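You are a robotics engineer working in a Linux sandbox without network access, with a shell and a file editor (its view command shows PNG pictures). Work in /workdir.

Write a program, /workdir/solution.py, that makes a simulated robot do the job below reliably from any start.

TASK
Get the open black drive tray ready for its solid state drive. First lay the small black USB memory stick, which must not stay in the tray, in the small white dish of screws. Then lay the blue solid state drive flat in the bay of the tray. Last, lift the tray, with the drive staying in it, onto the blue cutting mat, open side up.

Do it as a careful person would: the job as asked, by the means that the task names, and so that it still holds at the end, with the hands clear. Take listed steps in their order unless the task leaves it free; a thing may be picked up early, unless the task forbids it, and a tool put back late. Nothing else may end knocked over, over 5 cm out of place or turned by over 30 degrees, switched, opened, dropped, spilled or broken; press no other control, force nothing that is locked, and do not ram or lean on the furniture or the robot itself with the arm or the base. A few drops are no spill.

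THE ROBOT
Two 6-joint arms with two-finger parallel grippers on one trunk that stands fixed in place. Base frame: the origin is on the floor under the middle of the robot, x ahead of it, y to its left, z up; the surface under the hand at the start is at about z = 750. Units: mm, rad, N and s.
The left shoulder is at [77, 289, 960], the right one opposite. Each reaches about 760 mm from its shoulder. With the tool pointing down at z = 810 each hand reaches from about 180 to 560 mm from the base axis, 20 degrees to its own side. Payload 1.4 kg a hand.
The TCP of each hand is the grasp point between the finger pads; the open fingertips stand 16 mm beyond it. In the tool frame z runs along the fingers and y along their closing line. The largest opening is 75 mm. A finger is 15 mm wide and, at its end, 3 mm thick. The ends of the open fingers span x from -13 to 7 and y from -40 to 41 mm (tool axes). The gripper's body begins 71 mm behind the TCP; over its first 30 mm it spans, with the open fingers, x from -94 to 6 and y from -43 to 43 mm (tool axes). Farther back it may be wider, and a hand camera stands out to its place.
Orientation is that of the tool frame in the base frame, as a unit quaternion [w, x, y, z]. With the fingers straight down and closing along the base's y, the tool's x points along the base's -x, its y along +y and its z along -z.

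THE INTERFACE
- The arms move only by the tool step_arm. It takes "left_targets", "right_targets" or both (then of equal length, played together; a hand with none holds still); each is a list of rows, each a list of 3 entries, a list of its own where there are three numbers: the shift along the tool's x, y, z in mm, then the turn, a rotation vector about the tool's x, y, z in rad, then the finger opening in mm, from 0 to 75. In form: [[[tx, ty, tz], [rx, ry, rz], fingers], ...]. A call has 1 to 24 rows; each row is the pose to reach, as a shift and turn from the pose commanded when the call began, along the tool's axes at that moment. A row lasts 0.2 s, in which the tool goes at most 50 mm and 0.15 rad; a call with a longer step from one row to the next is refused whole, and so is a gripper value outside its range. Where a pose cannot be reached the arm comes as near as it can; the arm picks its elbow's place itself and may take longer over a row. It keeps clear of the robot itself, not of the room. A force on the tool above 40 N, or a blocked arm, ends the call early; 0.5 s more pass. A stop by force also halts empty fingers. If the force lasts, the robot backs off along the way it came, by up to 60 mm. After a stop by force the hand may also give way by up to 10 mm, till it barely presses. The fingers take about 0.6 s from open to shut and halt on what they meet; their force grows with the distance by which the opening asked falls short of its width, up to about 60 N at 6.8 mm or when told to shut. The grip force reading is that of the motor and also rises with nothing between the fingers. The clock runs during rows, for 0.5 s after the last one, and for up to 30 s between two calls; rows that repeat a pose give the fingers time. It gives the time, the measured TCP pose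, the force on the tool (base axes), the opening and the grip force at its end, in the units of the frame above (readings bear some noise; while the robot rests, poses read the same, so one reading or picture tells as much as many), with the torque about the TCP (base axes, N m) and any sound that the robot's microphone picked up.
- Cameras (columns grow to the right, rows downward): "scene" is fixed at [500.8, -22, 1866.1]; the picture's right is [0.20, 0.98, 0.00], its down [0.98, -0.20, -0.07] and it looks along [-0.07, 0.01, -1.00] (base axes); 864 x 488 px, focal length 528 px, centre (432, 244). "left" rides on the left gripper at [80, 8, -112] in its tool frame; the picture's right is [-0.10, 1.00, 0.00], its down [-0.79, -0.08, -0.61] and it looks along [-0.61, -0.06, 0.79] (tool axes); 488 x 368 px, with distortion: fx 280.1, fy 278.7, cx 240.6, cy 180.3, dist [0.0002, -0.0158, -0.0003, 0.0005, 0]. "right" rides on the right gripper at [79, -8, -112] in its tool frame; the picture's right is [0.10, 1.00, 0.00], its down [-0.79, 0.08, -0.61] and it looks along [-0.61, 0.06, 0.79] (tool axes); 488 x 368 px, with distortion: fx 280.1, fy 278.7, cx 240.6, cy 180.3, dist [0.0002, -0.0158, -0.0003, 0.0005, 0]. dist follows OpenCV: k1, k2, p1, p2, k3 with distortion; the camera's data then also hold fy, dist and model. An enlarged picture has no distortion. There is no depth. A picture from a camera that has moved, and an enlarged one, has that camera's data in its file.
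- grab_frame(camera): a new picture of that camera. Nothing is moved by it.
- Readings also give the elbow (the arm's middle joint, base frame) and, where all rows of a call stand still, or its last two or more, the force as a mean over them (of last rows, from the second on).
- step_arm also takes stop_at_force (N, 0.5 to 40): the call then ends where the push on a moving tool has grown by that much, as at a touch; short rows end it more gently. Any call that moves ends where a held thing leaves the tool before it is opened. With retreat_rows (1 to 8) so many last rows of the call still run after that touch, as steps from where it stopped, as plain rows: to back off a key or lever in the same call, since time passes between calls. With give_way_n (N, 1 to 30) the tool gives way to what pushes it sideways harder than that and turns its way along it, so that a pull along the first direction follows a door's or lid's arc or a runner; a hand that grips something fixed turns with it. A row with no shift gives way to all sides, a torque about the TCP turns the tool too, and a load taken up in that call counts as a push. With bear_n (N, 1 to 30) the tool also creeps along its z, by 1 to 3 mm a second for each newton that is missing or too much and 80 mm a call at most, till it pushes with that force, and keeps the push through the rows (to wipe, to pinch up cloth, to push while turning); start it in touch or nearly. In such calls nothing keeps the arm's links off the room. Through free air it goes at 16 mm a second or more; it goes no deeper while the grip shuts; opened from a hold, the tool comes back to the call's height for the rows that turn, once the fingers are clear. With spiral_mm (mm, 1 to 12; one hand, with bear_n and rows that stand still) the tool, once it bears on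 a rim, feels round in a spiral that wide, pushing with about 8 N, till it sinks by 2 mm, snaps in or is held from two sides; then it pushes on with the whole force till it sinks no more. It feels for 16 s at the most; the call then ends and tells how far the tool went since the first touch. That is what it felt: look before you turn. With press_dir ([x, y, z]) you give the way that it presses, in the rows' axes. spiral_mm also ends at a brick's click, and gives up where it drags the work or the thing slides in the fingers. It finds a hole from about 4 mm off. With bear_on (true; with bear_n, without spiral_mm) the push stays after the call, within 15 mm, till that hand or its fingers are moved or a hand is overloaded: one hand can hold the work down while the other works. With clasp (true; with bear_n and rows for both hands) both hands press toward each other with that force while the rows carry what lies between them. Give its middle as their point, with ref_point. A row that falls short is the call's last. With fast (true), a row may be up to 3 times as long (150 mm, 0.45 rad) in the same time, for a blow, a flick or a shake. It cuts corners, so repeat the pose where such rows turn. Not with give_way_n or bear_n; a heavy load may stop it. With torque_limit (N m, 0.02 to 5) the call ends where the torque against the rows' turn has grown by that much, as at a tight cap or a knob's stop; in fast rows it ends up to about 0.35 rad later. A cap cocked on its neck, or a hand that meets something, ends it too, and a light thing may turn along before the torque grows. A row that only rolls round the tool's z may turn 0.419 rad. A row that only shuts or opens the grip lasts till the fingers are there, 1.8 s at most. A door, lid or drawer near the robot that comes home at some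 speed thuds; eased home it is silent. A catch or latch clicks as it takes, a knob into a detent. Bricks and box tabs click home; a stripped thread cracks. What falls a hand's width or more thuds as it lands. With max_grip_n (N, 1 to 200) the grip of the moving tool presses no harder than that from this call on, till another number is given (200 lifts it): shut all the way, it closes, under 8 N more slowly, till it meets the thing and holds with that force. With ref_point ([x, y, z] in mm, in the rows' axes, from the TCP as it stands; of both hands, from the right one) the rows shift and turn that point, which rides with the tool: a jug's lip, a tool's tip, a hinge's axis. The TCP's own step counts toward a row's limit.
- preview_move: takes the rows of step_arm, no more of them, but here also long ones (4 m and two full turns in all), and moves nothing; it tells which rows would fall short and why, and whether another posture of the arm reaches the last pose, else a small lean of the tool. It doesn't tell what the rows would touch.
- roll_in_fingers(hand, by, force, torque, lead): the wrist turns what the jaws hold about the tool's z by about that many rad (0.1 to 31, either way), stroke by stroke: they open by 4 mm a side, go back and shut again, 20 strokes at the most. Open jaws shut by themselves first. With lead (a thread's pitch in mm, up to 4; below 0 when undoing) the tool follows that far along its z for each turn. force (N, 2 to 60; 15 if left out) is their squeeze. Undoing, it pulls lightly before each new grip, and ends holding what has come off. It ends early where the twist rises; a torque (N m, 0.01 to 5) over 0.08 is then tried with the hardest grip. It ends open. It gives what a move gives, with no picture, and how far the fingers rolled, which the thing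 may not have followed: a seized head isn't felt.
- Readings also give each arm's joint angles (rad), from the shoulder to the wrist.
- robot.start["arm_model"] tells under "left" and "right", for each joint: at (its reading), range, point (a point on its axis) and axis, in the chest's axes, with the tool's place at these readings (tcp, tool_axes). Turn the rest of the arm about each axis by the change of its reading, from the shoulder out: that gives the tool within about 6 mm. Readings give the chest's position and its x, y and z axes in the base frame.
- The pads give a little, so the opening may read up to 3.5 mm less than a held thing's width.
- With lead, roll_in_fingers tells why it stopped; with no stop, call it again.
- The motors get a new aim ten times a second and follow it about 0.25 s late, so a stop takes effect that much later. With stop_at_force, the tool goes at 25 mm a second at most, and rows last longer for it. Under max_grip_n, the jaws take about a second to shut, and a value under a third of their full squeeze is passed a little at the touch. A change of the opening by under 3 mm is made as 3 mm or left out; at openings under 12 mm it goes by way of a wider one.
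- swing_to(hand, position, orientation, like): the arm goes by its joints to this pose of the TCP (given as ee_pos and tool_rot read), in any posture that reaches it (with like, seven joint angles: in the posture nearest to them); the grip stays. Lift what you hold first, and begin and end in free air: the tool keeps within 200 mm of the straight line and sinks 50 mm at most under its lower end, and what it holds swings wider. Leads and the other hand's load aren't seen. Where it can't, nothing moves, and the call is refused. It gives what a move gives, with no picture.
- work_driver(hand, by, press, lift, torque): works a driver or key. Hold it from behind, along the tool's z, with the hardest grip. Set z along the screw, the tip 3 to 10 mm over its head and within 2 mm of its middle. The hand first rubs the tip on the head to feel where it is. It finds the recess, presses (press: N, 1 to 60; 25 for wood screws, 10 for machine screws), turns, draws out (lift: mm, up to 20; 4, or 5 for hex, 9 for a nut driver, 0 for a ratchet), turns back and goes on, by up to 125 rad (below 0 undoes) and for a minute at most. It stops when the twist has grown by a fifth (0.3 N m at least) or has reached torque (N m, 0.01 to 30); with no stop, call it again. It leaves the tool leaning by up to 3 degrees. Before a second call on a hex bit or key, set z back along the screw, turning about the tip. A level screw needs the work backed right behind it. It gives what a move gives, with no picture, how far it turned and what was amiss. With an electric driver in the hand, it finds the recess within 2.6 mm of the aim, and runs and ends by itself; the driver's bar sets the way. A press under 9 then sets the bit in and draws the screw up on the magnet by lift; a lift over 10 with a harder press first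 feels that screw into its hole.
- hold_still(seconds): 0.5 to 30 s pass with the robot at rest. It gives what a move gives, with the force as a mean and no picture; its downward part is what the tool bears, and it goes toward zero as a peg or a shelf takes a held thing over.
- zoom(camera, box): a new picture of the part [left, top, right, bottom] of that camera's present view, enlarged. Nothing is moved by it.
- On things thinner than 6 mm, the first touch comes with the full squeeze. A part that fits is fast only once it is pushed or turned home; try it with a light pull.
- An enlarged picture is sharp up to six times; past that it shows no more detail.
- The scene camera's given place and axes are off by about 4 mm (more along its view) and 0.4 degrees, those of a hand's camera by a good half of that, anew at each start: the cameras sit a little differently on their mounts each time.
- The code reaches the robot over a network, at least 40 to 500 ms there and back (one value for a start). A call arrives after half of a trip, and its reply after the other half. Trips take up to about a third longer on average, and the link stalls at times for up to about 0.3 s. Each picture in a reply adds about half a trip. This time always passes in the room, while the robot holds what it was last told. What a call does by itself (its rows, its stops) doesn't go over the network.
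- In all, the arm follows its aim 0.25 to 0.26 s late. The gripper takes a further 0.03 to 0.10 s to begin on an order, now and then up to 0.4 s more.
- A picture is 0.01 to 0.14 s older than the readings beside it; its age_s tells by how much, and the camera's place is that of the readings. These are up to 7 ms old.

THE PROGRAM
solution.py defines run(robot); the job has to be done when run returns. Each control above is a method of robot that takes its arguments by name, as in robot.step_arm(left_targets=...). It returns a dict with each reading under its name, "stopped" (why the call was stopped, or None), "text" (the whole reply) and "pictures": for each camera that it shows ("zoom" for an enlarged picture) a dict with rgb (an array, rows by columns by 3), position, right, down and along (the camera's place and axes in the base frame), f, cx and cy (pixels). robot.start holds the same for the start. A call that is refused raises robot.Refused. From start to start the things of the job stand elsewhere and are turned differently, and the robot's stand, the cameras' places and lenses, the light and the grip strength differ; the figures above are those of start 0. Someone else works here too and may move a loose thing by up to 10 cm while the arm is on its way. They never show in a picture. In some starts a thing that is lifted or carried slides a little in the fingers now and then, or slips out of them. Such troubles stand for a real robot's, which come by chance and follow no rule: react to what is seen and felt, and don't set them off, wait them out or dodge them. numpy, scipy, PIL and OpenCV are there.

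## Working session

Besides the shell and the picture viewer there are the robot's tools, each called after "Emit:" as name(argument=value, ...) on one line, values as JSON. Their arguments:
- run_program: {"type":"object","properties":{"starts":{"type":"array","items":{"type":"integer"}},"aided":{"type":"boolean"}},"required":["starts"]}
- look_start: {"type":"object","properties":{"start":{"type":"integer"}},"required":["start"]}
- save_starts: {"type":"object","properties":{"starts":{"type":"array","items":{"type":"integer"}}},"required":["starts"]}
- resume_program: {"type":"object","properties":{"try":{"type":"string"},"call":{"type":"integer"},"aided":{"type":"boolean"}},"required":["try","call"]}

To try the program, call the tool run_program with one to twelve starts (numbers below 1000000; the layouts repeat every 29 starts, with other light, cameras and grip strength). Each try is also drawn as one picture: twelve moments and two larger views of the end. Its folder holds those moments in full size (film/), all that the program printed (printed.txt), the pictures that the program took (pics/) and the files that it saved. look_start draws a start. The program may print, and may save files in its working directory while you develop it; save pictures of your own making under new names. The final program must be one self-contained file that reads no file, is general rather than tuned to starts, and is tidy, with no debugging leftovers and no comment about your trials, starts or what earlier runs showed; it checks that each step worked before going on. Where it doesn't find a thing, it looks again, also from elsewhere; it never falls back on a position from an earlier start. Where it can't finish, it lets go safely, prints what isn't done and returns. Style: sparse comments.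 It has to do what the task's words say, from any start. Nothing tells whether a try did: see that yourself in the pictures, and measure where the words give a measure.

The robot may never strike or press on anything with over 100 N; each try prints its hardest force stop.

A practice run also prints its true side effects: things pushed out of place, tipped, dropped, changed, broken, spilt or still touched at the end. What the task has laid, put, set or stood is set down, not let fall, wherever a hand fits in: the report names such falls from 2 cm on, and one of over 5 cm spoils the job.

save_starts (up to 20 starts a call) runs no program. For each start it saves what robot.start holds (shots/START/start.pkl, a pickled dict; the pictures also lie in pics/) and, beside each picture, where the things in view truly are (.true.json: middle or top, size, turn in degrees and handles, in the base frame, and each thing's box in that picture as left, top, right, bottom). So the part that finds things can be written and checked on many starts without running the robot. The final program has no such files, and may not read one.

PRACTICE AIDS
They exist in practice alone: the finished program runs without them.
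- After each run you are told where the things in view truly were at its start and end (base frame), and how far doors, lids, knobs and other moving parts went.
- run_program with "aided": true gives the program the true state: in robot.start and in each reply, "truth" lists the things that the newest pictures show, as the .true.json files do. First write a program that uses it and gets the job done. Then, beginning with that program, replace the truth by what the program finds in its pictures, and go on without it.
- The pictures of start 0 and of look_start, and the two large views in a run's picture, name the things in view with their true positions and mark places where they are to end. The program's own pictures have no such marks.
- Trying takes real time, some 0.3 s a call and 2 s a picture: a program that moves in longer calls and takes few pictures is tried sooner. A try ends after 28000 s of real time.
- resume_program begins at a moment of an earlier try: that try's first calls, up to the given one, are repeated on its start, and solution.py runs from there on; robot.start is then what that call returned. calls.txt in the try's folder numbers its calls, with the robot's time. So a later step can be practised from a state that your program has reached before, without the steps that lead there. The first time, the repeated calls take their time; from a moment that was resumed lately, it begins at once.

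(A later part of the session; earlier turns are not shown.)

Emit:
run_program(starts=[234,235,236,237,238,239,240,241,242,243,244,245], aided=false)

```text
start 234: the program ran to its end; ended at 234 s after 132 calls; force stops 0; side effects: none; picture: runs/030_start234/film.png
truly, at the start (base frame, mm): usb stick middle [408.0, 51.0, 759.0], turned 11.0 degrees; white screw dish top [480.0, -195.0, 751.0], turned 168.0 degrees; solid state drive middle [370.0, 234.0, 753.0], turned -31.0 degrees; black enclosure tray bay top [409.0, 47.0, 755.0], turned -79.0 degrees; enclosure tray middle [412.0, 31.0, 766.0], turned -79.0 degrees; blue cutting mat top [700.0, -100.0, 753.0], turned -90.0 degrees; black enclosure power switch middle [438.0, -60.0, 767.0], turned to -12.0 degrees (shut -12.0, open 12.0); screw dish middle [480.0, -195.0, 756.0], turned 168.0 degrees; hard drive middle [585.0, 325.0, 763.0], turned -86.0 degrees
truly, at the end (base frame, mm): usb stick middle [479.0, -195.0, 762.0], turned -15.0 degrees; white screw dish top [480.0, -195.0, 751.0], turned 168.0 degrees; solid state drive middle [688.0, -239.0, 761.0], turned -179.0 degrees; black enclosure tray bay top [689.0, -241.0, 758.0], turned -179.0 degrees; enclosure tray middle [672.0, -241.0, 769.0], turned -179.0 degrees; blue cutting mat top [700.0, -100.0, 753.0], turned -90.0 degrees; hard drive middle [575.0, 520.0, 763.0], turned -95.0 degrees; screwdriver middle [624.0, -448.0, 757.0], turned -153.0 degrees; square usb plug middle [596.0, -581.0, 756.0], turned 160.0 degrees
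truly, parts that move: black enclosure power switch turns from -12 (shut) to 12 (open) degrees: -12 at the start, -12 to -12 on the way, -12 at the end; grey enclosure power switch turns from -12 (shut) to 12 (open) degrees: -12 at the start, -12 to -12 on the way, -12 at the end
the drive has been moved

start 235: the program ran to its end; ended at 227 s after 143 calls; force stops 0; side effects: none; picture: runs/030_start235/film.png
truly, at the start (base frame, mm): usb stick middle [431.0, 59.0, 759.0], turned -8.0 degrees; white screw dish top [275.0, -235.0, 751.0], turned -20.0 degrees; solid state drive middle [317.0, 294.0, 753.0], turned -108.0 degrees; black enclosure tray bay top [430.0, 55.0, 755.0], turned -98.0 degrees; enclosure tray middle [428.0, 39.0, 766.0], turned -98.0 degrees; blue cutting mat top [650.0, 0.0, 753.0], turned -90.0 degrees; black enclosure power switch middle [422.0, -56.0, 767.0], turned to -12.0 degrees (shut -12.0, open 12.0); drive screw middle [286.0, -229.0, 754.0], turned -167.0 degrees; drive screw middle [271.0, -228.0, 754.0], turned -178.0 degrees; drive screw middle [300.0, -236.0, 755.0], turned 68.0 degrees; screw dish middle [275.0, -235.0, 756.0], turned -20.0 degrees; drive screw middle [266.0, -241.0, 755.0], turned 18.0 degrees; drive screw middle [285.0, -245.0, 754.0], turned -125.0 degrees; drive screw middle [297.0, -250.0, 754.0], turned 116.0 degrees; screwdriver middle [574.0, -348.0, 757.0], turned -153.0 degrees; cutting mat middle [649.0, 1.0, 751.0], turned -90.0 degrees
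truly, at the end (base frame, mm): usb stick middle [274.0, -234.0, 761.0], turned -55.0 degrees; white screw dish top [275.0, -235.0, 751.0], turned -20.0 degrees; solid state drive middle [595.0, 100.0, 761.0], turned 91.0 degrees; black enclosure tray bay top [596.0, 101.0, 758.0], turned -90.0 degrees; enclosure tray middle [596.0, 84.0, 769.0], turned -90.0 degrees; blue cutting mat top [650.0, 0.0, 753.0], turned -90.0 degrees; screw dish middle [275.0, -235.0, 756.0], turned -20.0 degrees; hard drive middle [535.0, 425.0, 763.0], turned -86.0 degrees; hard drive middle [525.0, 620.0, 763.0], turned -95.0 degrees; square usb plug middle [546.0, -481.0, 756.0], turned 160.0 degrees; screwdriver middle [574.0, -348.0, 757.0], turned -153.0 degrees
truly, parts that move: black enclosure power switch turns from -12 (shut) to 12 (open) degrees: -12 at the start, -12 to -12 on the way, -12 at the end
the drive has been moved

start 236: the program ran to its end; ended at 218 s after 119 calls; force stops 0; side effects: none; picture: runs/030_start236/film.png
truly, at the start (base frame, mm): usb stick middle [285.0, -69.0, 759.0], turned 142.0 degrees; white screw dish top [366.0, -305.0, 751.0], turned -79.0 degrees; solid state drive middle [292.0, 202.0, 753.0], turned -51.0 degrees; black enclosure tray bay top [287.0, -66.0, 755.0], turned 52.0 degrees; enclosure tray middle [297.0, -53.0, 766.0], turned 52.0 degrees; blue cutting mat top [650.0, -100.0, 753.0], turned -90.0 degrees; black enclosure power switch middle [349.0, 26.0, 767.0], turned to -12.0 degrees (shut -12.0, open 12.0); drive screw middle [369.0, -278.0, 755.0], turned -52.0 degrees; drive screw middle [352.0, -281.0, 754.0], turned 30.0 degrees; drive screw middle [370.0, -298.0, 754.0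], turned 123.0 degrees; drive screw middle [357.0, -301.0, 755.0], turned -41.0 degrees; screw dish middle [366.0, -305.0, 756.0], turned -79.0 degrees; drive screw middle [377.0, -311.0, 754.0], turned 134.0 degrees; drive screw middle [362.0, -319.0, 754.0], turned 176.0 degrees; drive screw middle [378.0, -328.0, 755.0], turned 9.0 degrees; drive screw middle [365.0, -332.0, 754.0], turned 58.0 degrees
truly, at the end (base frame, mm): usb stick middle [366.0, -302.0, 762.0], turned 101.0 degrees; white screw dish top [366.0, -305.0, 751.0], turned -79.0 degrees; solid state drive middle [597.0, -174.0, 761.0], turned 91.0 degrees; black enclosure tray bay top [597.0, -174.0, 758.0], turned -90.0 degrees; enclosure tray middle [597.0, -190.0, 769.0], turned -90.0 degrees; blue cutting mat top [650.0, -100.0, 753.0], turned -90.0 degrees; drive screw middle [365.0, -332.0, 754.0], turned 58.0 degrees; screw dish middle [366.0, -305.0, 756.0], turned -79.0 degrees; hard drive middle [525.0, 520.0, 763.0], turned -95.0 degrees; square usb plug middle [546.0, -581.0, 756.0], turned 160.0 degrees; screwdriver middle [574.0, -448.0, 757.0], turned -153.0 degrees; plastic backing card middle [520.0, 685.0, 750.0], turned 0.0 degrees; hard drive middle [535.0, 325.0, 763.0], turned -86.0 degrees
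truly, parts that move: black enclosure power switch turns from -12 (shut) to 12 (open) degrees: -12 at the start, -12 to -12 on the way, -12 at the end; grey enclosure power switch turns from -12 (shut) to 12 (open) degrees: -12 at the start, -12 to -12 on the way, -12 at the end

start 237: the program ran to its end; ended at 225 s after 141 calls; force stops 0; side effects: none; picture: runs/030_start237/film.png
truly, at the start (base frame, mm): usb stick middle [320.0, -24.0, 759.0], turned -35.0 degrees; white screw dish top [284.0, -288.0, 751.0], turned 59.0 degrees; solid state drive middle [225.0, 139.0, 753.0], turned 111.0 degrees; black enclosure tray bay top [318.0, -27.0, 755.0], turned -125.0 degrees; enclosure tray middle [309.0, -40.0, 766.0], turned -125.0 degrees; blue cutting mat top [650.0, -50.0, 753.0], turned -90.0 degrees; drive screw middle [303.0, -269.0, 754.0], turned -164.0 degrees; drive screw middle [290.0, -263.0, 755.0], turned 148.0 degrees; drive screw middle [296.0, -280.0, 754.0], turned -45.0 degrees; drive screw middle [280.0, -277.0, 754.0], turned -88.0 degrees; screw dish middle [284.0, -288.0, 756.0], turned 59.0 degrees; black enclosure power switch middle [261.0, -122.0, 767.0], turned to -12.0 degrees (shut -12.0, open 12.0); drive screw middle [288.0, -298.0, 755.0], turned 98.0 degrees; drive screw middle [277.0, -291.0, 754.0], turned -98.0 degrees; drive screw middle [278.0, -315.0, 754.0], turned 169.0 degrees; screwdriver middle [574.0, -398.0, 757.0], turned -153.0 degrees
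truly, at the end (base frame, mm): usb stick middle [283.0, -292.0, 762.0], turned -121.0 degrees; white screw dish top [284.0, -288.0, 751.0], turned 59.0 degrees; solid state drive middle [599.0, -153.0, 761.0], turned -90.0 degrees; black enclosure tray bay top [598.0, -153.0, 758.0], turned 90.0 degrees; enclosure tray middle [598.0, -137.0, 769.0], turned 90.0 degrees; blue cutting mat top [650.0, -50.0, 753.0], turned -90.0 degrees; screw dish middle [284.0, -288.0, 756.0], turned 59.0 degrees; drive screw middle [280.0, -277.0, 754.0], turned -88.0 degrees; drive screw middle [303.0, -269.0, 754.0], turned -164.0 degrees; hard drive middle [525.0, 570.0, 763.0], turned -95.0 degrees; square usb plug middle [546.0, -531.0, 756.0], turned 160.0 degrees; hard drive middle [535.0, 375.0, 763.0], turned -86.0 degrees; screwdriver middle [574.0, -398.0, 757.0], turned -153.0 degrees
truly, parts that move: black enclosure power switch turns from -12 (shut) to 12 (open) degrees: -12 at the start, -12 to -12 on the way, -12 at the end

start 238: the program ran to its end; ended at 183 s after 119 calls; force stops 0; side effects: none; picture: runs/030_start238/film.png
truly, at the start (base frame, mm): usb stick middle [288.0, -10.0, 759.0], turned 106.0 degrees; white screw dish top [338.0, -349.0, 751.0], turned 10.0 degrees; solid state drive middle [347.0, 326.0, 753.0], turned 51.0 degrees; black enclosure tray bay top [291.0, -8.0, 755.0], turned 16.0 degrees; enclosure tray middle [307.0, -4.0, 766.0], turned 16.0 degrees; blue cutting mat top [650.0, -50.0, 753.0], turned -90.0 degrees; drive screw middle [344.0, -338.0, 754.0], turned -137.0 degrees; drive screw middle [361.0, -337.0, 755.0], turned 98.0 degrees; drive screw middle [310.0, -345.0, 755.0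], turned 37.0 degrees; drive screw middle [331.0, -345.0, 754.0], turned -148.0 degrees; screw dish middle [338.0, -349.0, 756.0], turned 10.0 degrees; drive screw middle [352.0, -353.0, 754.0], turned -95.0 degrees; drive screw middle [365.0, -351.0, 754.0], turned 147.0 degrees; drive screw middle [333.0, -358.0, 755.0], turned 48.0 degrees; drive screw middle [313.0, -362.0, 754.0], turned 119.0 degrees; hard drive middle [535.0, 375.0, 763.0], turned -86.0 degrees
truly, at the end (base frame, mm): usb stick middle [338.0, -348.0, 762.0], turned 9.0 degrees; white screw dish top [338.0, -349.0, 751.0], turned 10.0 degrees; solid state drive middle [602.0, -129.0, 761.0], turned -91.0 degrees; black enclosure tray bay top [600.0, -129.0, 758.0], turned -90.0 degrees; enclosure tray middle [600.0, -145.0, 769.0], turned -90.0 degrees; blue cutting mat top [650.0, -50.0, 753.0], turned -90.0 degrees; drive screw middle [333.0, -358.0, 755.0], turned 48.0 degrees; screw dish middle [338.0, -349.0, 756.0], turned 10.0 degrees; drive screw middle [365.0, -351.0, 754.0], turned 147.0 degrees; hard drive middle [525.0, 570.0, 763.0], turned -95.0 degrees; hard drive middle [535.0, 375.0, 763.0], turned -86.0 degrees; square usb plug middle [546.0, -531.0, 756.0], turned 160.0 degrees; screwdriver middle [574.0, -398.0, 757.0], turned -153.0 degrees; rubber foot middle [503.0, 745.0, 753.0], turned -90.0 degrees; plastic backing card middle [520.0, 735.0, 750.0], turned 0.0 degrees

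start 239: the program ran to its end; ended at 249 s after 157 calls; force stops 0; side effects: none; picture: runs/030_start239/film.png
truly, at the start (base frame, mm): usb stick middle [344.0, -55.0, 759.0], turned 118.0 degrees; white screw dish top [405.0, -212.0, 751.0], turned 105.0 degrees; solid state drive middle [213.0, 172.0, 753.0], turned 90.0 degrees; black enclosure tray bay top [348.0, -54.0, 755.0], turned 28.0 degrees; enclosure tray middle [362.0, -46.0, 766.0], turned 28.0 degrees; blue cutting mat top [650.0, -50.0, 753.0], turned -90.0 degrees; drive screw middle [392.0, -190.0, 755.0], turned -167.0 degrees; drive screw middle [394.0, -207.0, 754.0], turned -42.0 degrees; screw dish middle [405.0, -212.0, 756.0], turned 105.0 degrees; drive screw middle [402.0, -219.0, 754.0], turned -53.0 degrees; drive screw middle [415.0, -216.0, 755.0], turned 143.0 degrees; drive screw middle [403.0, -240.0, 755.0], turned 132.0 degrees; drive screw middle [420.0, -236.0, 754.0], turned -146.0 degrees; hard drive middle [535.0, 375.0, 763.0], turned -86.0 degrees; cutting mat middle [649.0, -49.0, 751.0], turned -90.0 degrees; screwdriver middle [574.0, -398.0, 757.0], turned -153.0 degrees
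truly, at the end (base frame, mm): usb stick middle [405.0, -212.0, 762.0], turned 102.0 degrees; white screw dish top [405.0, -212.0, 751.0], turned 105.0 degrees; solid state drive middle [580.0, -144.0, 761.0], turned -90.0 degrees; black enclosure tray bay top [580.0, -144.0, 758.0], turned -90.0 degrees; enclosure tray middle [580.0, -161.0, 769.0], turned -90.0 degrees; blue cutting mat top [650.0, -50.0, 753.0], turned -90.0 degrees; hard drive middle [525.0, 570.0, 763.0], turned -95.0 degrees; hard drive middle [535.0, 375.0, 763.0], turned -86.0 degrees; square usb plug middle [546.0, -531.0, 756.0], turned 160.0 degrees; screwdriver middle [574.0, -398.0, 757.0], turned -153.0 degrees; screw dish middle [405.0, -212.0, 756.0], turned 105.0 degrees; plastic backing card middle [520.0, 735.0, 750.0], turned 0.0 degrees
truly, parts that move: grey enclosure power switch turns from -12 (shut) to 12 (open) degrees: -12 at the start, -12 to -12 on the way, -12 at the end; screw box lid turns from 0 (shut) to 150 (open) degrees: -0 at the start, -0 to -0 on the way, -0 at the end

start 240: the program ran to its end; ended at 183 s after 116 calls; force stops 0; side effects: none; picture: runs/030_start240/film.png
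truly, at the start (base frame, mm): usb stick middle [389.0, 44.0, 759.0], turned 90.0 degrees; white screw dish top [366.0, -159.0, 751.0], turned 43.0 degrees; solid state drive middle [482.0, 228.0, 753.0], turned -75.0 degrees; black enclosure tray bay top [393.0, 44.0, 755.0], turned 0.0 degrees; enclosure tray middle [409.0, 44.0, 766.0], turned 0.0 degrees; blue cutting mat top [700.0, -50.0, 753.0], turned -90.0 degrees; drive screw middle [341.0, -171.0, 755.0], turned 70.0 degrees; screw dish middle [366.0, -159.0, 756.0], turned 43.0 degrees; hard drive middle [585.0, 375.0, 763.0], turned -86.0 degrees
truly, at the end (base frame, mm): usb stick middle [366.0, -159.0, 762.0], turned 40.0 degrees; white screw dish top [366.0, -159.0, 751.0], turned 43.0 degrees; solid state drive middle [657.0, 83.0, 761.0], turned 0.0 degrees; black enclosure tray bay top [653.0, 86.0, 758.0], turned 0.0 degrees; enclosure tray middle [669.0, 86.0, 769.0], turned 0.0 degrees; blue cutting mat top [700.0, -50.0, 753.0], turned -90.0 degrees; hard drive middle [575.0, 570.0, 763.0], turned -95.0 degrees; drive screw middle [341.0, -171.0, 755.0], turned 70.0 degrees; hard drive middle [585.0, 375.0, 763.0], turned -86.0 degrees; square usb plug middle [596.0, -531.0, 756.0], turned 160.0 degrees; screw dish middle [366.0, -159.0, 756.0], turned 43.0 degrees; screwdriver middle [624.0, -398.0, 757.0], turned -153.0 degrees
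truly, parts that move: grey enclosure power switch turns from -12 (shut) to 12 (open) degrees: -12 at the start, -12 to -12 on the way, -12 at the end

start 241: the program ran to its end; ended at 196 s after 116 calls; force stops 0; side effects: none; picture: runs/030_start241/film.png
truly, at the start (base frame, mm): usb stick middle [377.0, -47.0, 759.0], turned -55.0 degrees; white screw dish top [265.0, -219.0, 751.0], turned -17.0 degrees; solid state drive middle [326.0, 329.0, 753.0], turned -85.0 degrees; black enclosure tray bay top [374.0, -49.0, 755.0], turned -145.0 degrees; enclosure tray middle [361.0, -58.0, 766.0], turned -145.0 degrees; blue cutting mat top [650.0, -50.0, 753.0], turned -90.0 degrees; black enclosure power switch middle [288.0, -119.0, 767.0], turned to -12.0 degrees (shut -12.0, open 12.0); drive screw middle [261.0, -213.0, 754.0], turned -175.0 degrees; screw dish middle [265.0, -219.0, 756.0], turned -17.0 degrees; drive screw middle [242.0, -203.0, 755.0], turned 10.0 degrees; drive screw middle [275.0, -229.0, 754.0], turned -122.0 degrees; drive screw middle [257.0, -225.0, 755.0], turned 21.0 degrees; drive screw middle [237.0, -219.0, 754.0], turned 92.0 degrees; hard drive middle [535.0, 375.0, 763.0], turned -86.0 degrees; screwdriver middle [574.0, -398.0, 757.0], turned -153.0 degrees; cutting mat middle [649.0, -49.0, 751.0], turned -90.0 degrees
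truly, at the end (base frame, mm): usb stick middle [264.0, -218.0, 762.0], turned -18.0 degrees; white screw dish top [265.0, -219.0, 751.0], turned -17.0 degrees; solid state drive middle [588.0, -139.0, 761.0], turned 90.0 degrees; black enclosure tray bay top [587.0, -139.0, 758.0], turned 91.0 degrees; enclosure tray middle [587.0, -123.0, 769.0], turned 91.0 degrees; blue cutting mat top [650.0, -50.0, 753.0], turned -90.0 degrees; screw dish middle [265.0, -219.0, 756.0], turned -17.0 degrees; hard drive middle [525.0, 570.0, 763.0], turned -95.0 degrees; square usb plug middle [546.0, -531.0, 756.0], turned 160.0 degrees; hard drive middle [535.0, 375.0, 763.0], turned -86.0 degrees; screwdriver middle [574.0, -398.0, 757.0], turned -153.0 degrees; plastic backing card middle [520.0, 735.0, 750.0], turned 0.0 degrees
truly, parts that move: black enclosure power switch turns from -12 (shut) to 12 (open) degrees: -12 at the start, -12 to -12 on the way, -12 at the end; grey enclosure power switch turns from -12 (shut) to 12 (open) degrees: -12 at the start, -12 to -12 on the way, -12 at the end; screw box lid turns from 0 (shut) to 150 (open) degrees: -0 at the start, -0 to -0 on the way, -0 at the end

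start 242: the program ran to its end; ended at 187 s after 113 calls; force stops 0; side effects: none; picture: runs/030_start242/film.png
truly, at the start (base frame, mm): usb stick middle [305.0, -40.0, 759.0], turned 64.0 degrees; white screw dish top [275.0, -337.0, 751.0], turned -147.0 degrees; solid state drive middle [383.0, 165.0, 753.0], turned -19.0 degrees; black enclosure tray bay top [308.0, -42.0, 755.0], turned -26.0 degrees; enclosure tray middle [323.0, -49.0, 766.0], turned -26.0 degrees; blue cutting mat top [600.0, -50.0, 753.0], turned -90.0 degrees; screw dish middle [275.0, -337.0, 756.0], turned -147.0 degrees; screwdriver middle [524.0, -398.0, 757.0], turned -153.0 degrees; cutting mat middle [599.0, -49.0, 751.0], turned -90.0 degrees; square usb plug middle [496.0, -531.0, 756.0], turned 160.0 degrees; hard drive middle [485.0, 375.0, 763.0], turned -86.0 degrees
truly, at the end (base frame, mm): usb stick middle [273.0, -336.0, 762.0], turned 32.0 degrees; white screw dish top [275.0, -337.0, 751.0], turned -147.0 degrees; solid state drive middle [563.0, -72.0, 761.0], turned -75.0 degrees; black enclosure tray bay top [563.0, -72.0, 758.0], turned -75.0 degrees; enclosure tray middle [567.0, -88.0, 769.0], turned -75.0 degrees; blue cutting mat top [600.0, -50.0, 753.0], turned -90.0 degrees; screw dish middle [275.0, -337.0, 756.0], turned -147.0 degrees; hard drive middle [475.0, 570.0, 763.0], turned -95.0 degrees; square usb plug middle [496.0, -531.0, 756.0], turned 160.0 degrees; hard drive middle [485.0, 375.0, 763.0], turned -86.0 degrees; screwdriver middle [524.0, -398.0, 757.0], turned -153.0 degrees
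truly, parts that move: screw box lid turns from 0 (shut) to 150 (open) degrees: -0 at the start, -0 to -0 on the way, -0 at the end; grey enclosure power switch turns from -12 (shut) to 12 (open) degrees: -12 at the start, -12 to -12 on the way, -12 at the end; black enclosure power switch turns from -12 (shut) to 12 (open) degrees: -12 at the start, -12 to -12 on the way, -12 at the end

start 243: the program ran to its end; ended at 544 s after 296 calls; force stops 0; side effects: none; picture: runs/030_start243/film.png
truly, at the start (base frame, mm): usb stick middle [350.0, 33.0, 759.0], turned -156.0 degrees; white screw dish top [337.0, -138.0, 751.0], turned 92.0 degrees; solid state drive middle [433.0, 278.0, 753.0], turned 8.0 degrees; black enclosure tray bay top [349.0, 36.0, 755.0], turned 114.0 degrees; enclosure tray middle [342.0, 51.0, 766.0], turned 114.0 degrees; blue cutting mat top [700.0, 0.0, 753.0], turned -90.0 degrees; black enclosure power switch middle [297.0, 134.0, 767.0], turned to -12.0 degrees (shut -12.0, open 12.0); drive screw middle [329.0, -114.0, 755.0], turned -179.0 degrees; screw dish middle [337.0, -138.0, 756.0], turned 92.0 degrees; drive screw middle [332.0, -144.0, 754.0], turned -65.0 degrees; drive screw middle [345.0, -144.0, 755.0], turned 130.0 degrees; drive screw middle [329.0, -165.0, 755.0], turned 120.0 degrees; drive screw middle [347.0, -164.0, 754.0], turned -159.0 degrees; hard drive middle [585.0, 425.0, 763.0], turned -86.0 degrees; screwdriver middle [624.0, -348.0, 757.0], turned -153.0 degrees
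truly, at the end (base frame, mm): usb stick middle [336.0, -140.0, 762.0], turned -88.0 degrees; white screw dish top [337.0, -138.0, 751.0], turned 92.0 degrees; solid state drive middle [663.0, -110.0, 761.0], turned -135.0 degrees; black enclosure tray bay top [661.0, -110.0, 758.0], turned 45.0 degrees; enclosure tray middle [672.0, -98.0, 769.0], turned 45.0 degrees; blue cutting mat top [700.0, 0.0, 753.0], turned -90.0 degrees; square usb plug middle [596.0, -481.0, 756.0], turned 160.0 degrees; hard drive middle [575.0, 620.0, 763.0], turned -95.0 degrees; hard drive middle [585.0, 425.0, 763.0], turned -86.0 degrees; screw dish middle [337.0, -138.0, 756.0], turned 92.0 degrees
truly, parts that move: black enclosure power switch turns from -12 (shut) to 12 (open) degrees: -12 at the start, -12 to -12 on the way, -12 at the end; screw box lid turns from 0 (shut) to 150 (open) degrees: -0 at the start, -0 to -0 on the way, -0 at the end
the left arm stopped short: stopped in row 17 (left hand): the held thing left the tool; the commanded pose is now the measured one
the left arm stopped short: stopped in row 12 (left hand): the held thing left the tool; the commanded pose is now the measured one
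the left arm stopped short: stopped in row 3 (left hand): the held thing left the tool; the commanded pose is now the measured one

start 244: the program ran to its end; ended at 182 s after 129 calls; force stops 0; side effects: none; picture: runs/030_start244/film.png
truly, at the start (base frame, mm): usb stick middle [337.0, 77.0, 759.0], turned -75.0 degrees; white screw dish top [268.0, -162.0, 751.0], turned 92.0 degrees; solid state drive middle [275.0, 280.0, 753.0], turned 48.0 degrees; black enclosure tray bay top [334.0, 76.0, 755.0], turned -165.0 degrees; enclosure tray middle [318.0, 72.0, 766.0], turned -165.0 degrees; blue cutting mat top [650.0, 0.0, 753.0], turned -90.0 degrees; black enclosure power switch middle [229.0, 40.0, 767.0], turned to -12.0 degrees (shut -12.0, open 12.0); drive screw middle [273.0, -136.0, 754.0], turned -131.0 degrees; drive screw middle [260.0, -138.0, 755.0], turned -179.0 degrees; drive screw middle [274.0, -149.0, 754.0], turned -13.0 degrees; drive screw middle [258.0, -155.0, 754.0], turned -55.0 degrees; screw dish middle [268.0, -162.0, 756.0], turned 92.0 degrees; drive screw middle [276.0, -168.0, 755.0], turned 130.0 degrees; drive screw middle [263.0, -168.0, 754.0], turned -65.0 degrees; drive screw middle [278.0, -188.0, 754.0], turned -159.0 degrees; drive screw middle [260.0, -189.0, 755.0], turned 120.0 degrees
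truly, at the end (base frame, mm): usb stick middle [270.0, -165.0, 762.0], turned -88.0 degrees; white screw dish top [268.0, -162.0, 751.0], turned 92.0 degrees; solid state drive middle [616.0, 105.0, 761.0], turned 90.0 degrees; black enclosure tray bay top [617.0, 105.0, 758.0], turned -90.0 degrees; enclosure tray middle [617.0, 89.0, 769.0], turned -90.0 degrees; blue cutting mat top [650.0, 0.0, 753.0], turned -90.0 degrees; hard drive middle [535.0, 425.0, 763.0], turned -86.0 degrees; hard drive middle [525.0, 620.0, 763.0], turned -95.0 degrees; drive screw middle [260.0, -189.0, 755.0], turned 120.0 degrees; square usb plug middle [546.0, -481.0, 756.0], turned 160.0 degrees; drive screw middle [278.0, -188.0, 754.0], turned -159.0 degrees; drive screw middle [277.0, -168.0, 755.0], turned 131.0 degrees; screw dish middle [268.0, -162.0, 756.0], turned 92.0 degrees; screwdriver middle [574.0, -348.0, 757.0], turned -153.0 degrees; drive screw middle [260.0, -138.0, 755.0], turned -179.0 degrees; drive screw middle [273.0, -136.0, 754.0], turned -131.0 degrees
truly, parts that move: black enclosure power switch turns from -12 (shut) to 12 (open) degrees: -12 at the start, -12 to -12 on the way, -12 at the end; grey enclosure power switch turns from -12 (shut) to 12 (open) degrees: -12 at the start, -12 to -12 on the way, -12 at the end
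the drive has been moved

start 245: the program ran to its end; ended at 192 s after 114 calls; force stops 0; side effects: none; picture: runs/030_start245/film.png
truly, at the start (base frame, mm): usb stick middle [380.0, 113.0, 759.0], turned 98.0 degrees; white screw dish top [365.0, -209.0, 751.0], turned 90.0 degrees; solid state drive middle [341.0, 297.0, 753.0], turned 56.0 degrees; black enclosure tray bay top [384.0, 114.0, 755.0], turned 8.0 degrees; enclosure tray middle [400.0, 116.0, 766.0], turned 8.0 degrees; blue cutting mat top [700.0, 0.0, 753.0], turned -90.0 degrees; drive screw middle [358.0, -185.0, 755.0], turned 178.0 degrees; drive screw middle [372.0, -183.0, 754.0], turned -133.0 degrees; drive screw middle [355.0, -201.0, 754.0], turned -57.0 degrees; drive screw middle [371.0, -196.0, 754.0], turned -15.0 degrees; screw dish middle [365.0, -209.0, 756.0], turned 90.0 degrees; drive screw middle [360.0, -215.0, 754.0], turned -68.0 degrees; drive screw middle [373.0, -215.0, 755.0], turned 128.0 degrees; drive screw middle [356.0, -235.0, 755.0], turned 117.0 degrees; drive screw middle [373.0, -236.0, 754.0], turned -161.0 degrees; hard drive middle [585.0, 425.0, 763.0], turned -86.0 degrees
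truly, at the end (base frame, mm): usb stick middle [364.0, -211.0, 762.0], turned 89.0 degrees; white screw dish top [365.0, -209.0, 751.0], turned 90.0 degrees; solid state drive middle [655.0, 136.0, 761.0], turned 0.0 degrees; black enclosure tray bay top [655.0, 136.0, 758.0], turned 0.0 degrees; enclosure tray middle [671.0, 136.0, 769.0], turned 0.0 degrees; blue cutting mat top [700.0, 0.0, 753.0], turned -90.0 degrees; screw dish middle [365.0, -209.0, 756.0], turned 90.0 degrees; hard drive middle [585.0, 425.0, 763.0], turned -86.0 degrees; hard drive middle [575.0, 620.0, 763.0], turned -95.0 degrees; square usb plug middle [596.0, -481.0, 756.0], turned 160.0 degrees
```

View /workdir/runs/030_start243/film.png

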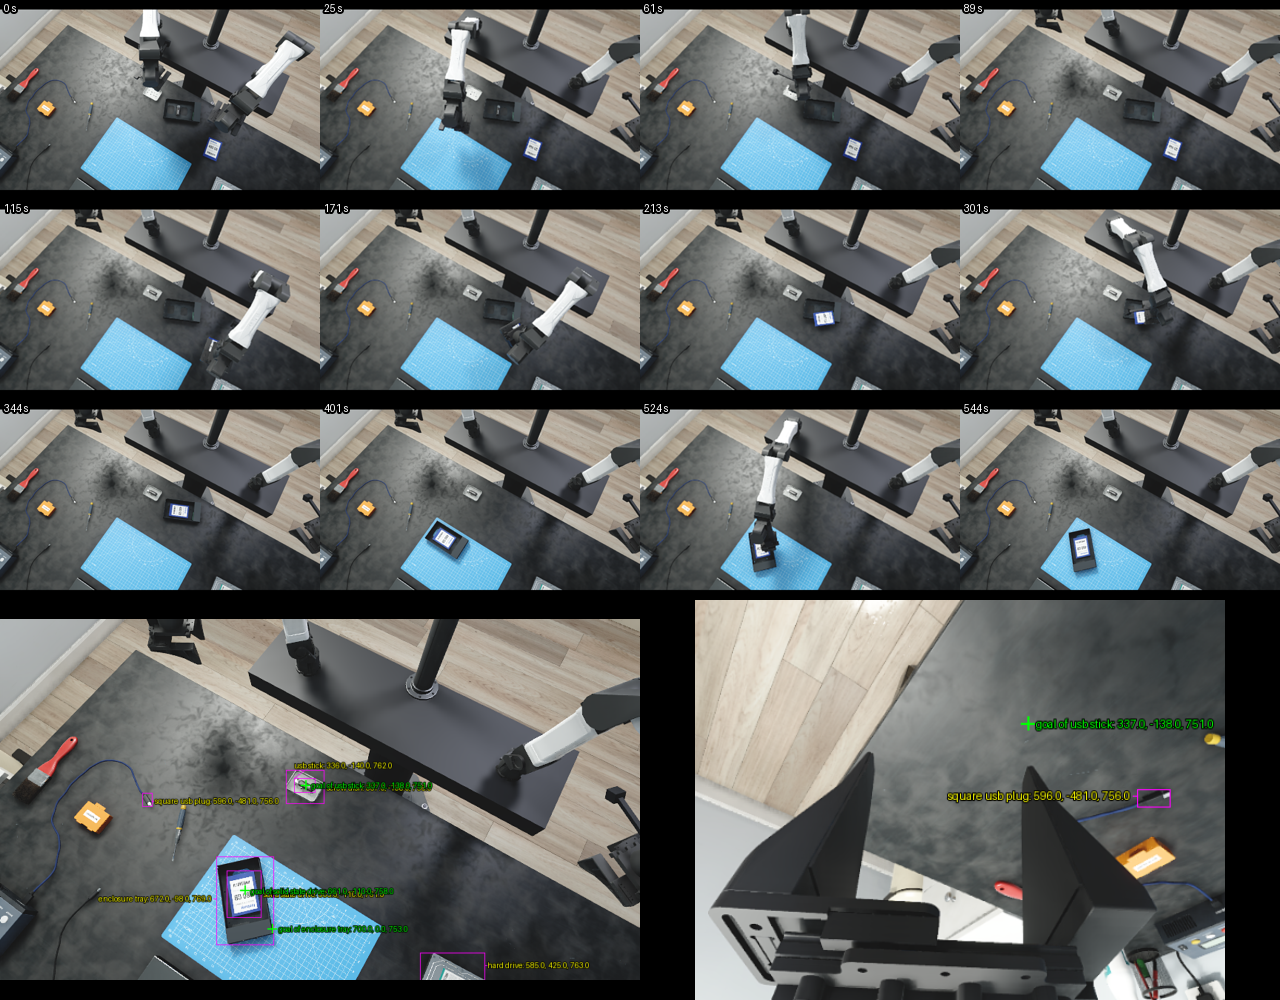

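Emit:
run_program(starts=[246,247,248,249,250,577,612,733,858,941], aided=false)

```text
start 246: the program ran to its end; ended at 172 s after 120 calls; force stops 0; side effects: none; picture: runs/031_start246/film.png
truly, at the start (base frame, mm): usb stick middle [283.0, 36.0, 759.0], turned 119.0 degrees; white screw dish top [288.0, -241.0, 751.0], turned -172.0 degrees; solid state drive middle [284.0, 343.0, 753.0], turned -33.0 degrees; black enclosure tray bay top [286.0, 38.0, 755.0], turned 29.0 degrees; enclosure tray middle [300.0, 46.0, 766.0], turned 29.0 degrees; blue cutting mat top [650.0, 0.0, 753.0], turned -90.0 degrees; drive screw middle [313.0, -229.0, 754.0], turned -63.0 degrees; drive screw middle [293.0, -232.0, 755.0], turned -134.0 degrees; drive screw middle [274.0, -237.0, 754.0], turned 83.0 degrees; screw dish middle [288.0, -241.0, 756.0], turned -172.0 degrees; drive screw middle [315.0, -246.0, 755.0], turned -144.0 degrees; drive screw middle [294.0, -245.0, 754.0], turned 31.0 degrees; drive screw middle [282.0, -252.0, 754.0], turned 41.0 degrees; hard drive middle [535.0, 425.0, 763.0], turned -86.0 degrees; cutting mat middle [649.0, 1.0, 751.0], turned -90.0 degrees; screwdriver middle [574.0, -348.0, 757.0], turned -153.0 degrees
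truly, at the end (base frame, mm): usb stick middle [287.0, -241.0, 762.0], turned 8.0 degrees; white screw dish top [288.0, -241.0, 751.0], turned -172.0 degrees; solid state drive middle [616.0, 69.0, 761.0], turned 90.0 degrees; black enclosure tray bay top [615.0, 68.0, 758.0], turned 90.0 degrees; enclosure tray middle [615.0, 85.0, 769.0], turned 90.0 degrees; blue cutting mat top [650.0, 0.0, 753.0], turned -90.0 degrees; screw dish middle [288.0, -241.0, 756.0], turned -172.0 degrees; hard drive middle [535.0, 425.0, 763.0], turned -86.0 degrees; hard drive middle [525.0, 620.0, 763.0], turned -95.0 degrees; square usb plug middle [546.0, -481.0, 756.0], turned 160.0 degrees; screwdriver middle [574.0, -348.0, 757.0], turned -153.0 degrees

start 247: the program ran to its end; ended at 244 s after 139 calls; force stops 0; side effects: solid state drive was let fall 2 cm into its place; picture: runs/031_start247/film.png
truly, at the start (base frame, mm): usb stick middle [387.0, -59.0, 759.0], turned 21.0 degrees; white screw dish top [329.0, -287.0, 751.0], turned 47.0 degrees; solid state drive middle [367.0, 110.0, 753.0], turned -72.0 degrees; black enclosure tray bay top [388.0, -63.0, 755.0], turned -69.0 degrees; enclosure tray middle [394.0, -78.0, 766.0], turned -69.0 degrees; blue cutting mat top [700.0, -100.0, 753.0], turned -90.0 degrees; drive screw middle [340.0, -264.0, 755.0], turned 135.0 degrees; drive screw middle [352.0, -273.0, 754.0], turned -177.0 degrees; drive screw middle [327.0, -275.0, 754.0], turned -100.0 degrees; drive screw middle [342.0, -282.0, 754.0], turned -58.0 degrees; screw dish middle [329.0, -287.0, 756.0], turned 47.0 degrees; drive screw middle [321.0, -288.0, 754.0], turned -111.0 degrees; drive screw middle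 [331.0, -297.0, 755.0], turned 85.0 degrees; drive screw middle [305.0, -300.0, 755.0], turned 74.0 degrees; drive screw middle [317.0, -312.0, 754.0], turned 156.0 degrees; screwdriver middle [624.0, -448.0, 757.0], turned -153.0 degrees
truly, at the end (base frame, mm): usb stick middle [328.0, -287.0, 762.0], turned 46.0 degrees; white screw dish top [329.0, -287.0, 751.0], turned 47.0 degrees; solid state drive middle [612.0, -204.0, 761.0], turned -88.0 degrees; black enclosure tray bay top [610.0, -200.0, 758.0], turned -89.0 degrees; enclosure tray middle [610.0, -217.0, 769.0], turned -89.0 degrees; blue cutting mat top [700.0, -100.0, 753.0], turned -90.0 degrees; screw dish middle [329.0, -287.0, 756.0], turned 47.0 degrees; drive screw middle [327.0, -275.0, 754.0], turned -101.0 degrees; drive screw middle [340.0, -264.0, 755.0], turned 135.0 degrees; hard drive middle [575.0, 520.0, 763.0], turned -95.0 degrees; screwdriver middle [624.0, -448.0, 757.0], turned -153.0 degrees; square usb plug middle [596.0, -581.0, 756.0], turned 160.0 degrees
the left arm stopped short: stopped in row 8 (left hand): the held thing left the tool; the commanded pose is now the measured one
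the right arm stopped short: stopped in row 9 (right hand): the held thing left the tool; the commanded pose is now the measured one

start 248: the program ran to its end; ended at 345 s after 182 calls; force stops 0; side effects: none; picture: runs/031_start248/film.png
truly, at the start (base frame, mm): usb stick middle [350.0, -39.0, 759.0], turned -27.0 degrees; white screw dish top [383.0, -287.0, 751.0], turned 17.0 degrees; solid state drive middle [339.0, 265.0, 753.0], turned 171.0 degrees; black enclosure tray bay top [348.0, -43.0, 755.0], turned -117.0 degrees; enclosure tray middle [341.0, -57.0, 766.0], turned -117.0 degrees; blue cutting mat top [600.0, -100.0, 753.0], turned -90.0 degrees; black enclosure power switch middle [305.0, -145.0, 767.0], turned to -12.0 degrees (shut -12.0, open 12.0); drive screw middle [355.0, -286.0, 755.0], turned 44.0 degrees; drive screw middle [388.0, -276.0, 754.0], turned -130.0 degrees; drive screw middle [376.0, -284.0, 754.0], turned -141.0 degrees; drive screw middle [404.0, -273.0, 755.0], turned 105.0 degrees; screw dish middle [383.0, -287.0, 756.0], turned 17.0 degrees; drive screw middle [379.0, -297.0, 755.0], turned 55.0 degrees; drive screw middle [397.0, -289.0, 754.0], turned -88.0 degrees; drive screw middle [360.0, -303.0, 754.0], turned 126.0 degrees; drive screw middle [410.0, -286.0, 754.0], turned 153.0 degrees
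truly, at the end (base frame, mm): usb stick middle [382.0, -289.0, 762.0], turned 15.0 degrees; white screw dish top [383.0, -287.0, 751.0], turned 17.0 degrees; solid state drive middle [546.0, -83.0, 761.0], turned 90.0 degrees; black enclosure tray bay top [546.0, -82.0, 758.0], turned -90.0 degrees; enclosure tray middle [546.0, -99.0, 769.0], turned -90.0 degrees; blue cutting mat top [600.0, -100.0, 753.0], turned -90.0 degrees; hard drive middle [475.0, 520.0, 763.0], turned -95.0 degrees; screw dish middle [383.0, -287.0, 756.0], turned 17.0 degrees; screwdriver middle [524.0, -448.0, 757.0], turned -153.0 degrees; square usb plug middle [496.0, -581.0, 756.0], turned 160.0 degrees; hard drive middle [485.0, 325.0, 763.0], turned -86.0 degrees; plastic backing card middle [470.0, 685.0, 750.0], turned 0.0 degrees
truly, parts that move: black enclosure power switch turns from -12 (shut) to 12 (open) degrees: -12 at the start, -12 to -12 on the way, -12 at the end; grey enclosure power switch turns from -12 (shut) to 12 (open) degrees: -12 at the start, -12 to -12 on the way, -12 at the end
the left arm stopped short: stopped in row 16 (left hand): the held thing left the tool; the commanded pose is now the measured one
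the left arm stopped short: stopped in row 7 (left hand): the held thing left the tool; the commanded pose is now the measured one

start 249: the program ran to its end; ended at 191 s after 128 calls; force stops 0; side effects: none; picture: runs/031_start249/film.png
truly, at the start (base frame, mm): usb stick middle [305.0, 50.0, 759.0], turned 118.0 degrees; white screw dish top [419.0, -265.0, 751.0], turned 143.0 degrees; solid state drive middle [385.0, 337.0, 753.0], turned 46.0 degrees; black enclosure tray bay top [309.0, 51.0, 755.0], turned 28.0 degrees; enclosure tray middle [323.0, 59.0, 766.0], turned 28.0 degrees; blue cutting mat top [650.0, 0.0, 753.0], turned -90.0 degrees; screw dish middle [419.0, -265.0, 756.0], turned 143.0 degrees; hard drive middle [535.0, 425.0, 763.0], turned -86.0 degrees
truly, at the end (base frame, mm): usb stick middle [420.0, -263.0, 761.0], turned 144.0 degrees; white screw dish top [419.0, -265.0, 751.0], turned 143.0 degrees; solid state drive middle [616.0, -72.0, 761.0], turned -90.0 degrees; black enclosure tray bay top [617.0, -71.0, 758.0], turned -90.0 degrees; enclosure tray middle [617.0, -87.0, 769.0], turned -90.0 degrees; blue cutting mat top [650.0, 0.0, 753.0], turned -90.0 degrees; screw dish middle [419.0, -265.0, 756.0], turned 143.0 degrees; square usb plug middle [546.0, -481.0, 756.0], turned 160.0 degrees; hard drive middle [535.0, 425.0, 763.0], turned -86.0 degrees; hard drive middle [525.0, 620.0, 763.0], turned -95.0 degrees; screwdriver middle [574.0, -348.0, 757.0], turned -153.0 degrees
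truly, parts that move: screw box lid turns from 0 (shut) to 150 (open) degrees: -0 at the start, -0 to -0 on the way, -0 at the end; black enclosure power switch turns from -12 (shut) to 12 (open) degrees: -12 at the start, -12 to -12 on the way, -12 at the end

start 250: the program ran to its end; ended at 235 s after 155 calls; force stops 0; side effects: none; picture: runs/031_start250/film.png
truly, at the start (base frame, mm): usb stick middle [316.0, -70.0, 759.0], turned -109.0 degrees; white screw dish top [383.0, -267.0, 751.0], turned -116.0 degrees; solid state drive middle [336.0, 233.0, 753.0], turned -28.0 degrees; black enclosure tray bay top [312.0, -68.0, 755.0], turned 161.0 degrees; enclosure tray middle [297.0, -63.0, 766.0], turned 161.0 degrees; blue cutting mat top [650.0, -50.0, 753.0], turned -90.0 degrees; screw dish middle [383.0, -267.0, 756.0], turned -116.0 degrees; cutting mat middle [649.0, -49.0, 751.0], turned -90.0 degrees; hard drive middle [535.0, 375.0, 763.0], turned -86.0 degrees; screwdriver middle [574.0, -398.0, 757.0], turned -153.0 degrees
truly, at the end (base frame, mm): usb stick middle [383.0, -274.0, 759.0], turned -117.0 degrees; white screw dish top [383.0, -267.0, 751.0], turned -116.0 degrees; solid state drive middle [589.0, -148.0, 761.0], turned -90.0 degrees; black enclosure tray bay top [589.0, -147.0, 758.0], turned 90.0 degrees; enclosure tray middle [589.0, -130.0, 769.0], turned 90.0 degrees; blue cutting mat top [650.0, -50.0, 753.0], turned -90.0 degrees; screw dish middle [383.0, -267.0, 756.0], turned -116.0 degrees; hard drive middle [525.0, 570.0, 763.0], turned -95.0 degrees; square usb plug middle [546.0, -531.0, 756.0], turned 160.0 degrees; screwdriver middle [574.0, -398.0, 757.0], turned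 -153.0 degrees; hard drive middle [535.0, 375.0, 763.0], turned -86.0 degrees; plastic backing card middle [520.0, 735.0, 750.0], turned 0.0 degrees
truly, parts that move: screw box lid turns from 0 (shut) to 150 (open) degrees: -0 at the start, -0 to -0 on the way, -0 at the end
the left arm stopped short: stopped in row 6 (left hand): the held thing left the tool; the commanded pose is now the measured one

start 577: the program ran to its end; ended at 164 s after 116 calls; force stops 0; side effects: none; picture: runs/031_start577/film.png
truly, at the start (base frame, mm): usb stick middle [330.0, -31.0, 759.0], turned 43.0 degrees; white screw dish top [383.0, -233.0, 751.0], turned -25.0 degrees; solid state drive middle [244.0, 137.0, 753.0], turned -151.0 degrees; black enclosure tray bay top [333.0, -33.0, 755.0], turned -47.0 degrees; enclosure tray middle [344.0, -45.0, 766.0], turned -47.0 degrees; blue cutting mat top [650.0, -100.0, 753.0], turned -90.0 degrees; screw dish middle [383.0, -233.0, 756.0], turned -25.0 degrees; screwdriver middle [574.0, -448.0, 757.0], turned -153.0 degrees; cutting mat middle [649.0, -99.0, 751.0], turned -90.0 degrees; hard drive middle [535.0, 325.0, 763.0], turned -86.0 degrees
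truly, at the end (base frame, mm): usb stick middle [383.0, -232.0, 762.0], turned -27.0 degrees; white screw dish top [383.0, -233.0, 751.0], turned -25.0 degrees; solid state drive middle [591.0, -124.0, 761.0], turned 91.0 degrees; black enclosure tray bay top [591.0, -123.0, 758.0], turned -89.0 degrees; enclosure tray middle [591.0, -139.0, 769.0], turned -89.0 degrees; blue cutting mat top [650.0, -100.0, 753.0], turned -90.0 degrees; hard drive middle [525.0, 520.0, 763.0], turned -95.0 degrees; screw dish middle [383.0, -233.0, 756.0], turned -25.0 degrees; screwdriver middle [574.0, -448.0, 757.0], turned -153.0 degrees; square usb plug middle [546.0, -581.0, 756.0], turned 160.0 degrees; hard drive middle [535.0, 325.0, 763.0], turned -86.0 degrees; plastic backing card middle [520.0, 685.0, 750.0], turned 0.0 degrees
truly, parts that move: screw box lid turns from 0 (shut) to 150 (open) degrees: -0 at the start, -0 to -0 on the way, -0 at the end

start 612: the program ran to its end; ended at 208 s after 135 calls; force stops 0; side effects: none; picture: runs/031_start612/film.png
truly, at the start (base frame, mm): usb stick middle [431.0, 59.0, 759.0], turned -8.0 degrees; white screw dish top [275.0, -235.0, 751.0], turned -20.0 degrees; solid state drive middle [317.0, 294.0, 753.0], turned -108.0 degrees; black enclosure tray bay top [430.0, 55.0, 755.0], turned -98.0 degrees; enclosure tray middle [428.0, 39.0, 766.0], turned -98.0 degrees; blue cutting mat top [650.0, 0.0, 753.0], turned -90.0 degrees; black enclosure power switch middle [422.0, -56.0, 767.0], turned to -12.0 degrees (shut -12.0, open 12.0); drive screw middle [286.0, -229.0, 754.0], turned -167.0 degrees; drive screw middle [271.0, -228.0, 754.0], turned -178.0 degrees; drive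 screw middle [300.0, -236.0, 755.0], turned 68.0 degrees; screw dish middle [275.0, -235.0, 756.0], turned -20.0 degrees; drive screw middle [266.0, -241.0, 755.0], turned 18.0 degrees; drive screw middle [285.0, -245.0, 754.0], turned -125.0 degrees; drive screw middle [297.0, -250.0, 754.0], turned 116.0 degrees; hard drive middle [535.0, 425.0, 763.0], turned -86.0 degrees; screwdriver middle [574.0, -348.0, 757.0], turned -153.0 degrees
truly, at the end (base frame, mm): usb stick middle [274.0, -235.0, 761.0], turned -55.0 degrees; white screw dish top [275.0, -235.0, 751.0], turned -20.0 degrees; solid state drive middle [596.0, 99.0, 761.0], turned -90.0 degrees; black enclosure tray bay top [595.0, 99.0, 758.0], turned -90.0 degrees; enclosure tray middle [595.0, 83.0, 769.0], turned -90.0 degrees; blue cutting mat top [650.0, 0.0, 753.0], turned -90.0 degrees; screw dish middle [275.0, -235.0, 756.0], turned -20.0 degrees; hard drive middle [535.0, 425.0, 763.0], turned -86.0 degrees; hard drive middle [525.0, 620.0, 763.0], turned -95.0 degrees; square usb plug middle [546.0, -481.0, 756.0], turned 160.0 degrees; screwdriver middle [574.0, -348.0, 757.0], turned -153.0 degrees
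truly, parts that move: black enclosure power switch turns from -12 (shut) to 12 (open) degrees: -12 at the start, -12 to -12 on the way, -12 at the end

start 733: the program ran to its end; ended at 239 s after 133 calls; force stops 0; side effects: none; picture: runs/031_start733/film.png
truly, at the start (base frame, mm): usb stick middle [389.0, 44.0, 759.0], turned 90.0 degrees; white screw dish top [366.0, -159.0, 751.0], turned 43.0 degrees; solid state drive middle [482.0, 228.0, 753.0], turned -75.0 degrees; black enclosure tray bay top [393.0, 44.0, 755.0], turned 0.0 degrees; enclosure tray middle [409.0, 44.0, 766.0], turned 0.0 degrees; blue cutting mat top [700.0, -50.0, 753.0], turned -90.0 degrees; drive screw middle [358.0, -159.0, 754.0], turned -115.0 degrees; drive screw middle [341.0, -171.0, 755.0], turned 70.0 degrees; screw dish middle [366.0, -159.0, 756.0], turned 43.0 degrees; drive screw middle [367.0, -169.0, 755.0], turned 81.0 degrees; drive screw middle [352.0, -183.0, 754.0], turned 152.0 degrees; hard drive middle [585.0, 375.0, 763.0], turned -86.0 degrees; cutting mat middle [699.0, -49.0, 751.0], turned -90.0 degrees
truly, at the end (base frame, mm): usb stick middle [363.0, -160.0, 762.0], turned 42.0 degrees; white screw dish top [366.0, -159.0, 751.0], turned 43.0 degrees; solid state drive middle [673.0, -172.0, 761.0], turned 0.0 degrees; black enclosure tray bay top [672.0, -173.0, 758.0], turned 0.0 degrees; enclosure tray middle [689.0, -173.0, 769.0], turned 0.0 degrees; blue cutting mat top [700.0, -50.0, 753.0], turned -90.0 degrees; hard drive middle [575.0, 570.0, 763.0], turned -95.0 degrees; square usb plug middle [596.0, -531.0, 756.0], turned 160.0 degrees; hard drive middle [585.0, 375.0, 763.0], turned -86.0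 degrees; screw dish middle [366.0, -159.0, 756.0], turned 43.0 degrees; screwdriver middle [624.0, -398.0, 757.0], turned -153.0 degrees
truly, parts that move: black enclosure power switch turns from -12 (shut) to 12 (open) degrees: -12 at the start, -12 to -12 on the way, -12 at the end; screw box lid turns from 0 (shut) to 150 (open) degrees: -0 at the start, -0 to -0 on the way, -0 at the end
the drive has been moved

start 858: the program ran to its end; ended at 195 s after 128 calls; force stops 0; side effects: none; picture: runs/031_start858/film.png
truly, at the start (base frame, mm): usb stick middle [305.0, 50.0, 759.0], turned 118.0 degrees; white screw dish top [419.0, -265.0, 751.0], turned 143.0 degrees; solid state drive middle [385.0, 337.0, 753.0], turned 46.0 degrees; black enclosure tray bay top [309.0, 51.0, 755.0], turned 28.0 degrees; enclosure tray middle [323.0, 59.0, 766.0], turned 28.0 degrees; blue cutting mat top [650.0, 0.0, 753.0], turned -90.0 degrees; screw dish middle [419.0, -265.0, 756.0], turned 143.0 degrees; hard drive middle [535.0, 425.0, 763.0], turned -86.0 degrees
truly, at the end (base frame, mm): usb stick middle [419.0, -265.0, 762.0], turned -38.0 degrees; white screw dish top [419.0, -265.0, 751.0], turned 143.0 degrees; solid state drive middle [592.0, 76.0, 761.0], turned 91.0 degrees; black enclosure tray bay top [592.0, 76.0, 758.0], turned 91.0 degrees; enclosure tray middle [592.0, 92.0, 769.0], turned 91.0 degrees; blue cutting mat top [650.0, 0.0, 753.0], turned -90.0 degrees; drive screw middle [435.0, -288.0, 755.0], turned 170.0 degrees; screw dish middle [419.0, -265.0, 756.0], turned 143.0 degrees; drive screw middle [413.0, -253.0, 754.0], turned 38.0 degrees; drive screw middle [402.0, -244.0, 754.0],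 turned -80.0 degrees; drive screw middle [429.0, -262.0, 755.0], turned -179.0 degrees; drive screw middle [445.0, -274.0, 754.0], turned -108.0 degrees; hard drive middle [535.0, 425.0, 763.0], turned -86.0 degrees; square usb plug middle [546.0, -481.0, 756.0], turned 160.0 degrees; hard drive middle [525.0, 620.0, 763.0], turned -95.0 degrees; screwdriver middle [574.0, -348.0, 757.0], turned -153.0 degrees
truly, parts that move: screw box lid turns from 0 (shut) to 150 (open) degrees: -0 at the start, -0 to -0 on the way, -0 at the end

start 941: the program ran to its end; ended at 176 s after 116 calls; force stops 0; side effects: none; picture: runs/031_start941/film.png
truly, at the start (base frame, mm): usb stick middle [380.0, 113.0, 759.0], turned 98.0 degrees; white screw dish top [365.0, -209.0, 751.0], turned 90.0 degrees; solid state drive middle [341.0, 297.0, 753.0], turned 56.0 degrees; black enclosure tray bay top [384.0, 114.0, 755.0], turned 8.0 degrees; enclosure tray middle [400.0, 116.0, 766.0], turned 8.0 degrees; blue cutting mat top [700.0, 0.0, 753.0], turned -90.0 degrees; drive screw middle [358.0, -185.0, 755.0], turned 178.0 degrees; screw dish middle [365.0, -209.0, 756.0], turned 90.0 degrees; drive screw middle [373.0, -215.0, 755.0], turned 128.0 degrees; drive screw middle [356.0, -235.0, 755.0], turned 117.0 degrees; drive screw middle [373.0, -236.0, 754.0], turned -161.0 degrees; hard drive middle [585.0, 425.0, 763.0], turned -86.0 degrees
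truly, at the end (base frame, mm): usb stick middle [366.0, -211.0, 762.0], turned 89.0 degrees; white screw dish top [365.0, -209.0, 751.0], turned 90.0 degrees; solid state drive middle [654.0, 135.0, 761.0], turned 1.0 degrees; black enclosure tray bay top [654.0, 135.0, 758.0], turned 1.0 degrees; enclosure tray middle [671.0, 135.0, 769.0], turned 1.0 degrees; blue cutting mat top [700.0, 0.0, 753.0], turned -90.0 degrees; screw dish middle [365.0, -209.0, 756.0], turned 90.0 degrees; hard drive middle [585.0, 425.0, 763.0], turned -86.0 degrees; hard drive middle [575.0, 620.0, 763.0], turned -95.0 degrees; square usb plug middle [596.0, -481.0, 756.0], turned 160.0 degrees
truly, parts that move: grey enclosure power switch turns from -12 (shut) to 12 (open) degrees: -12 at the start, -12 to -12 on the way, -12 at the end
```

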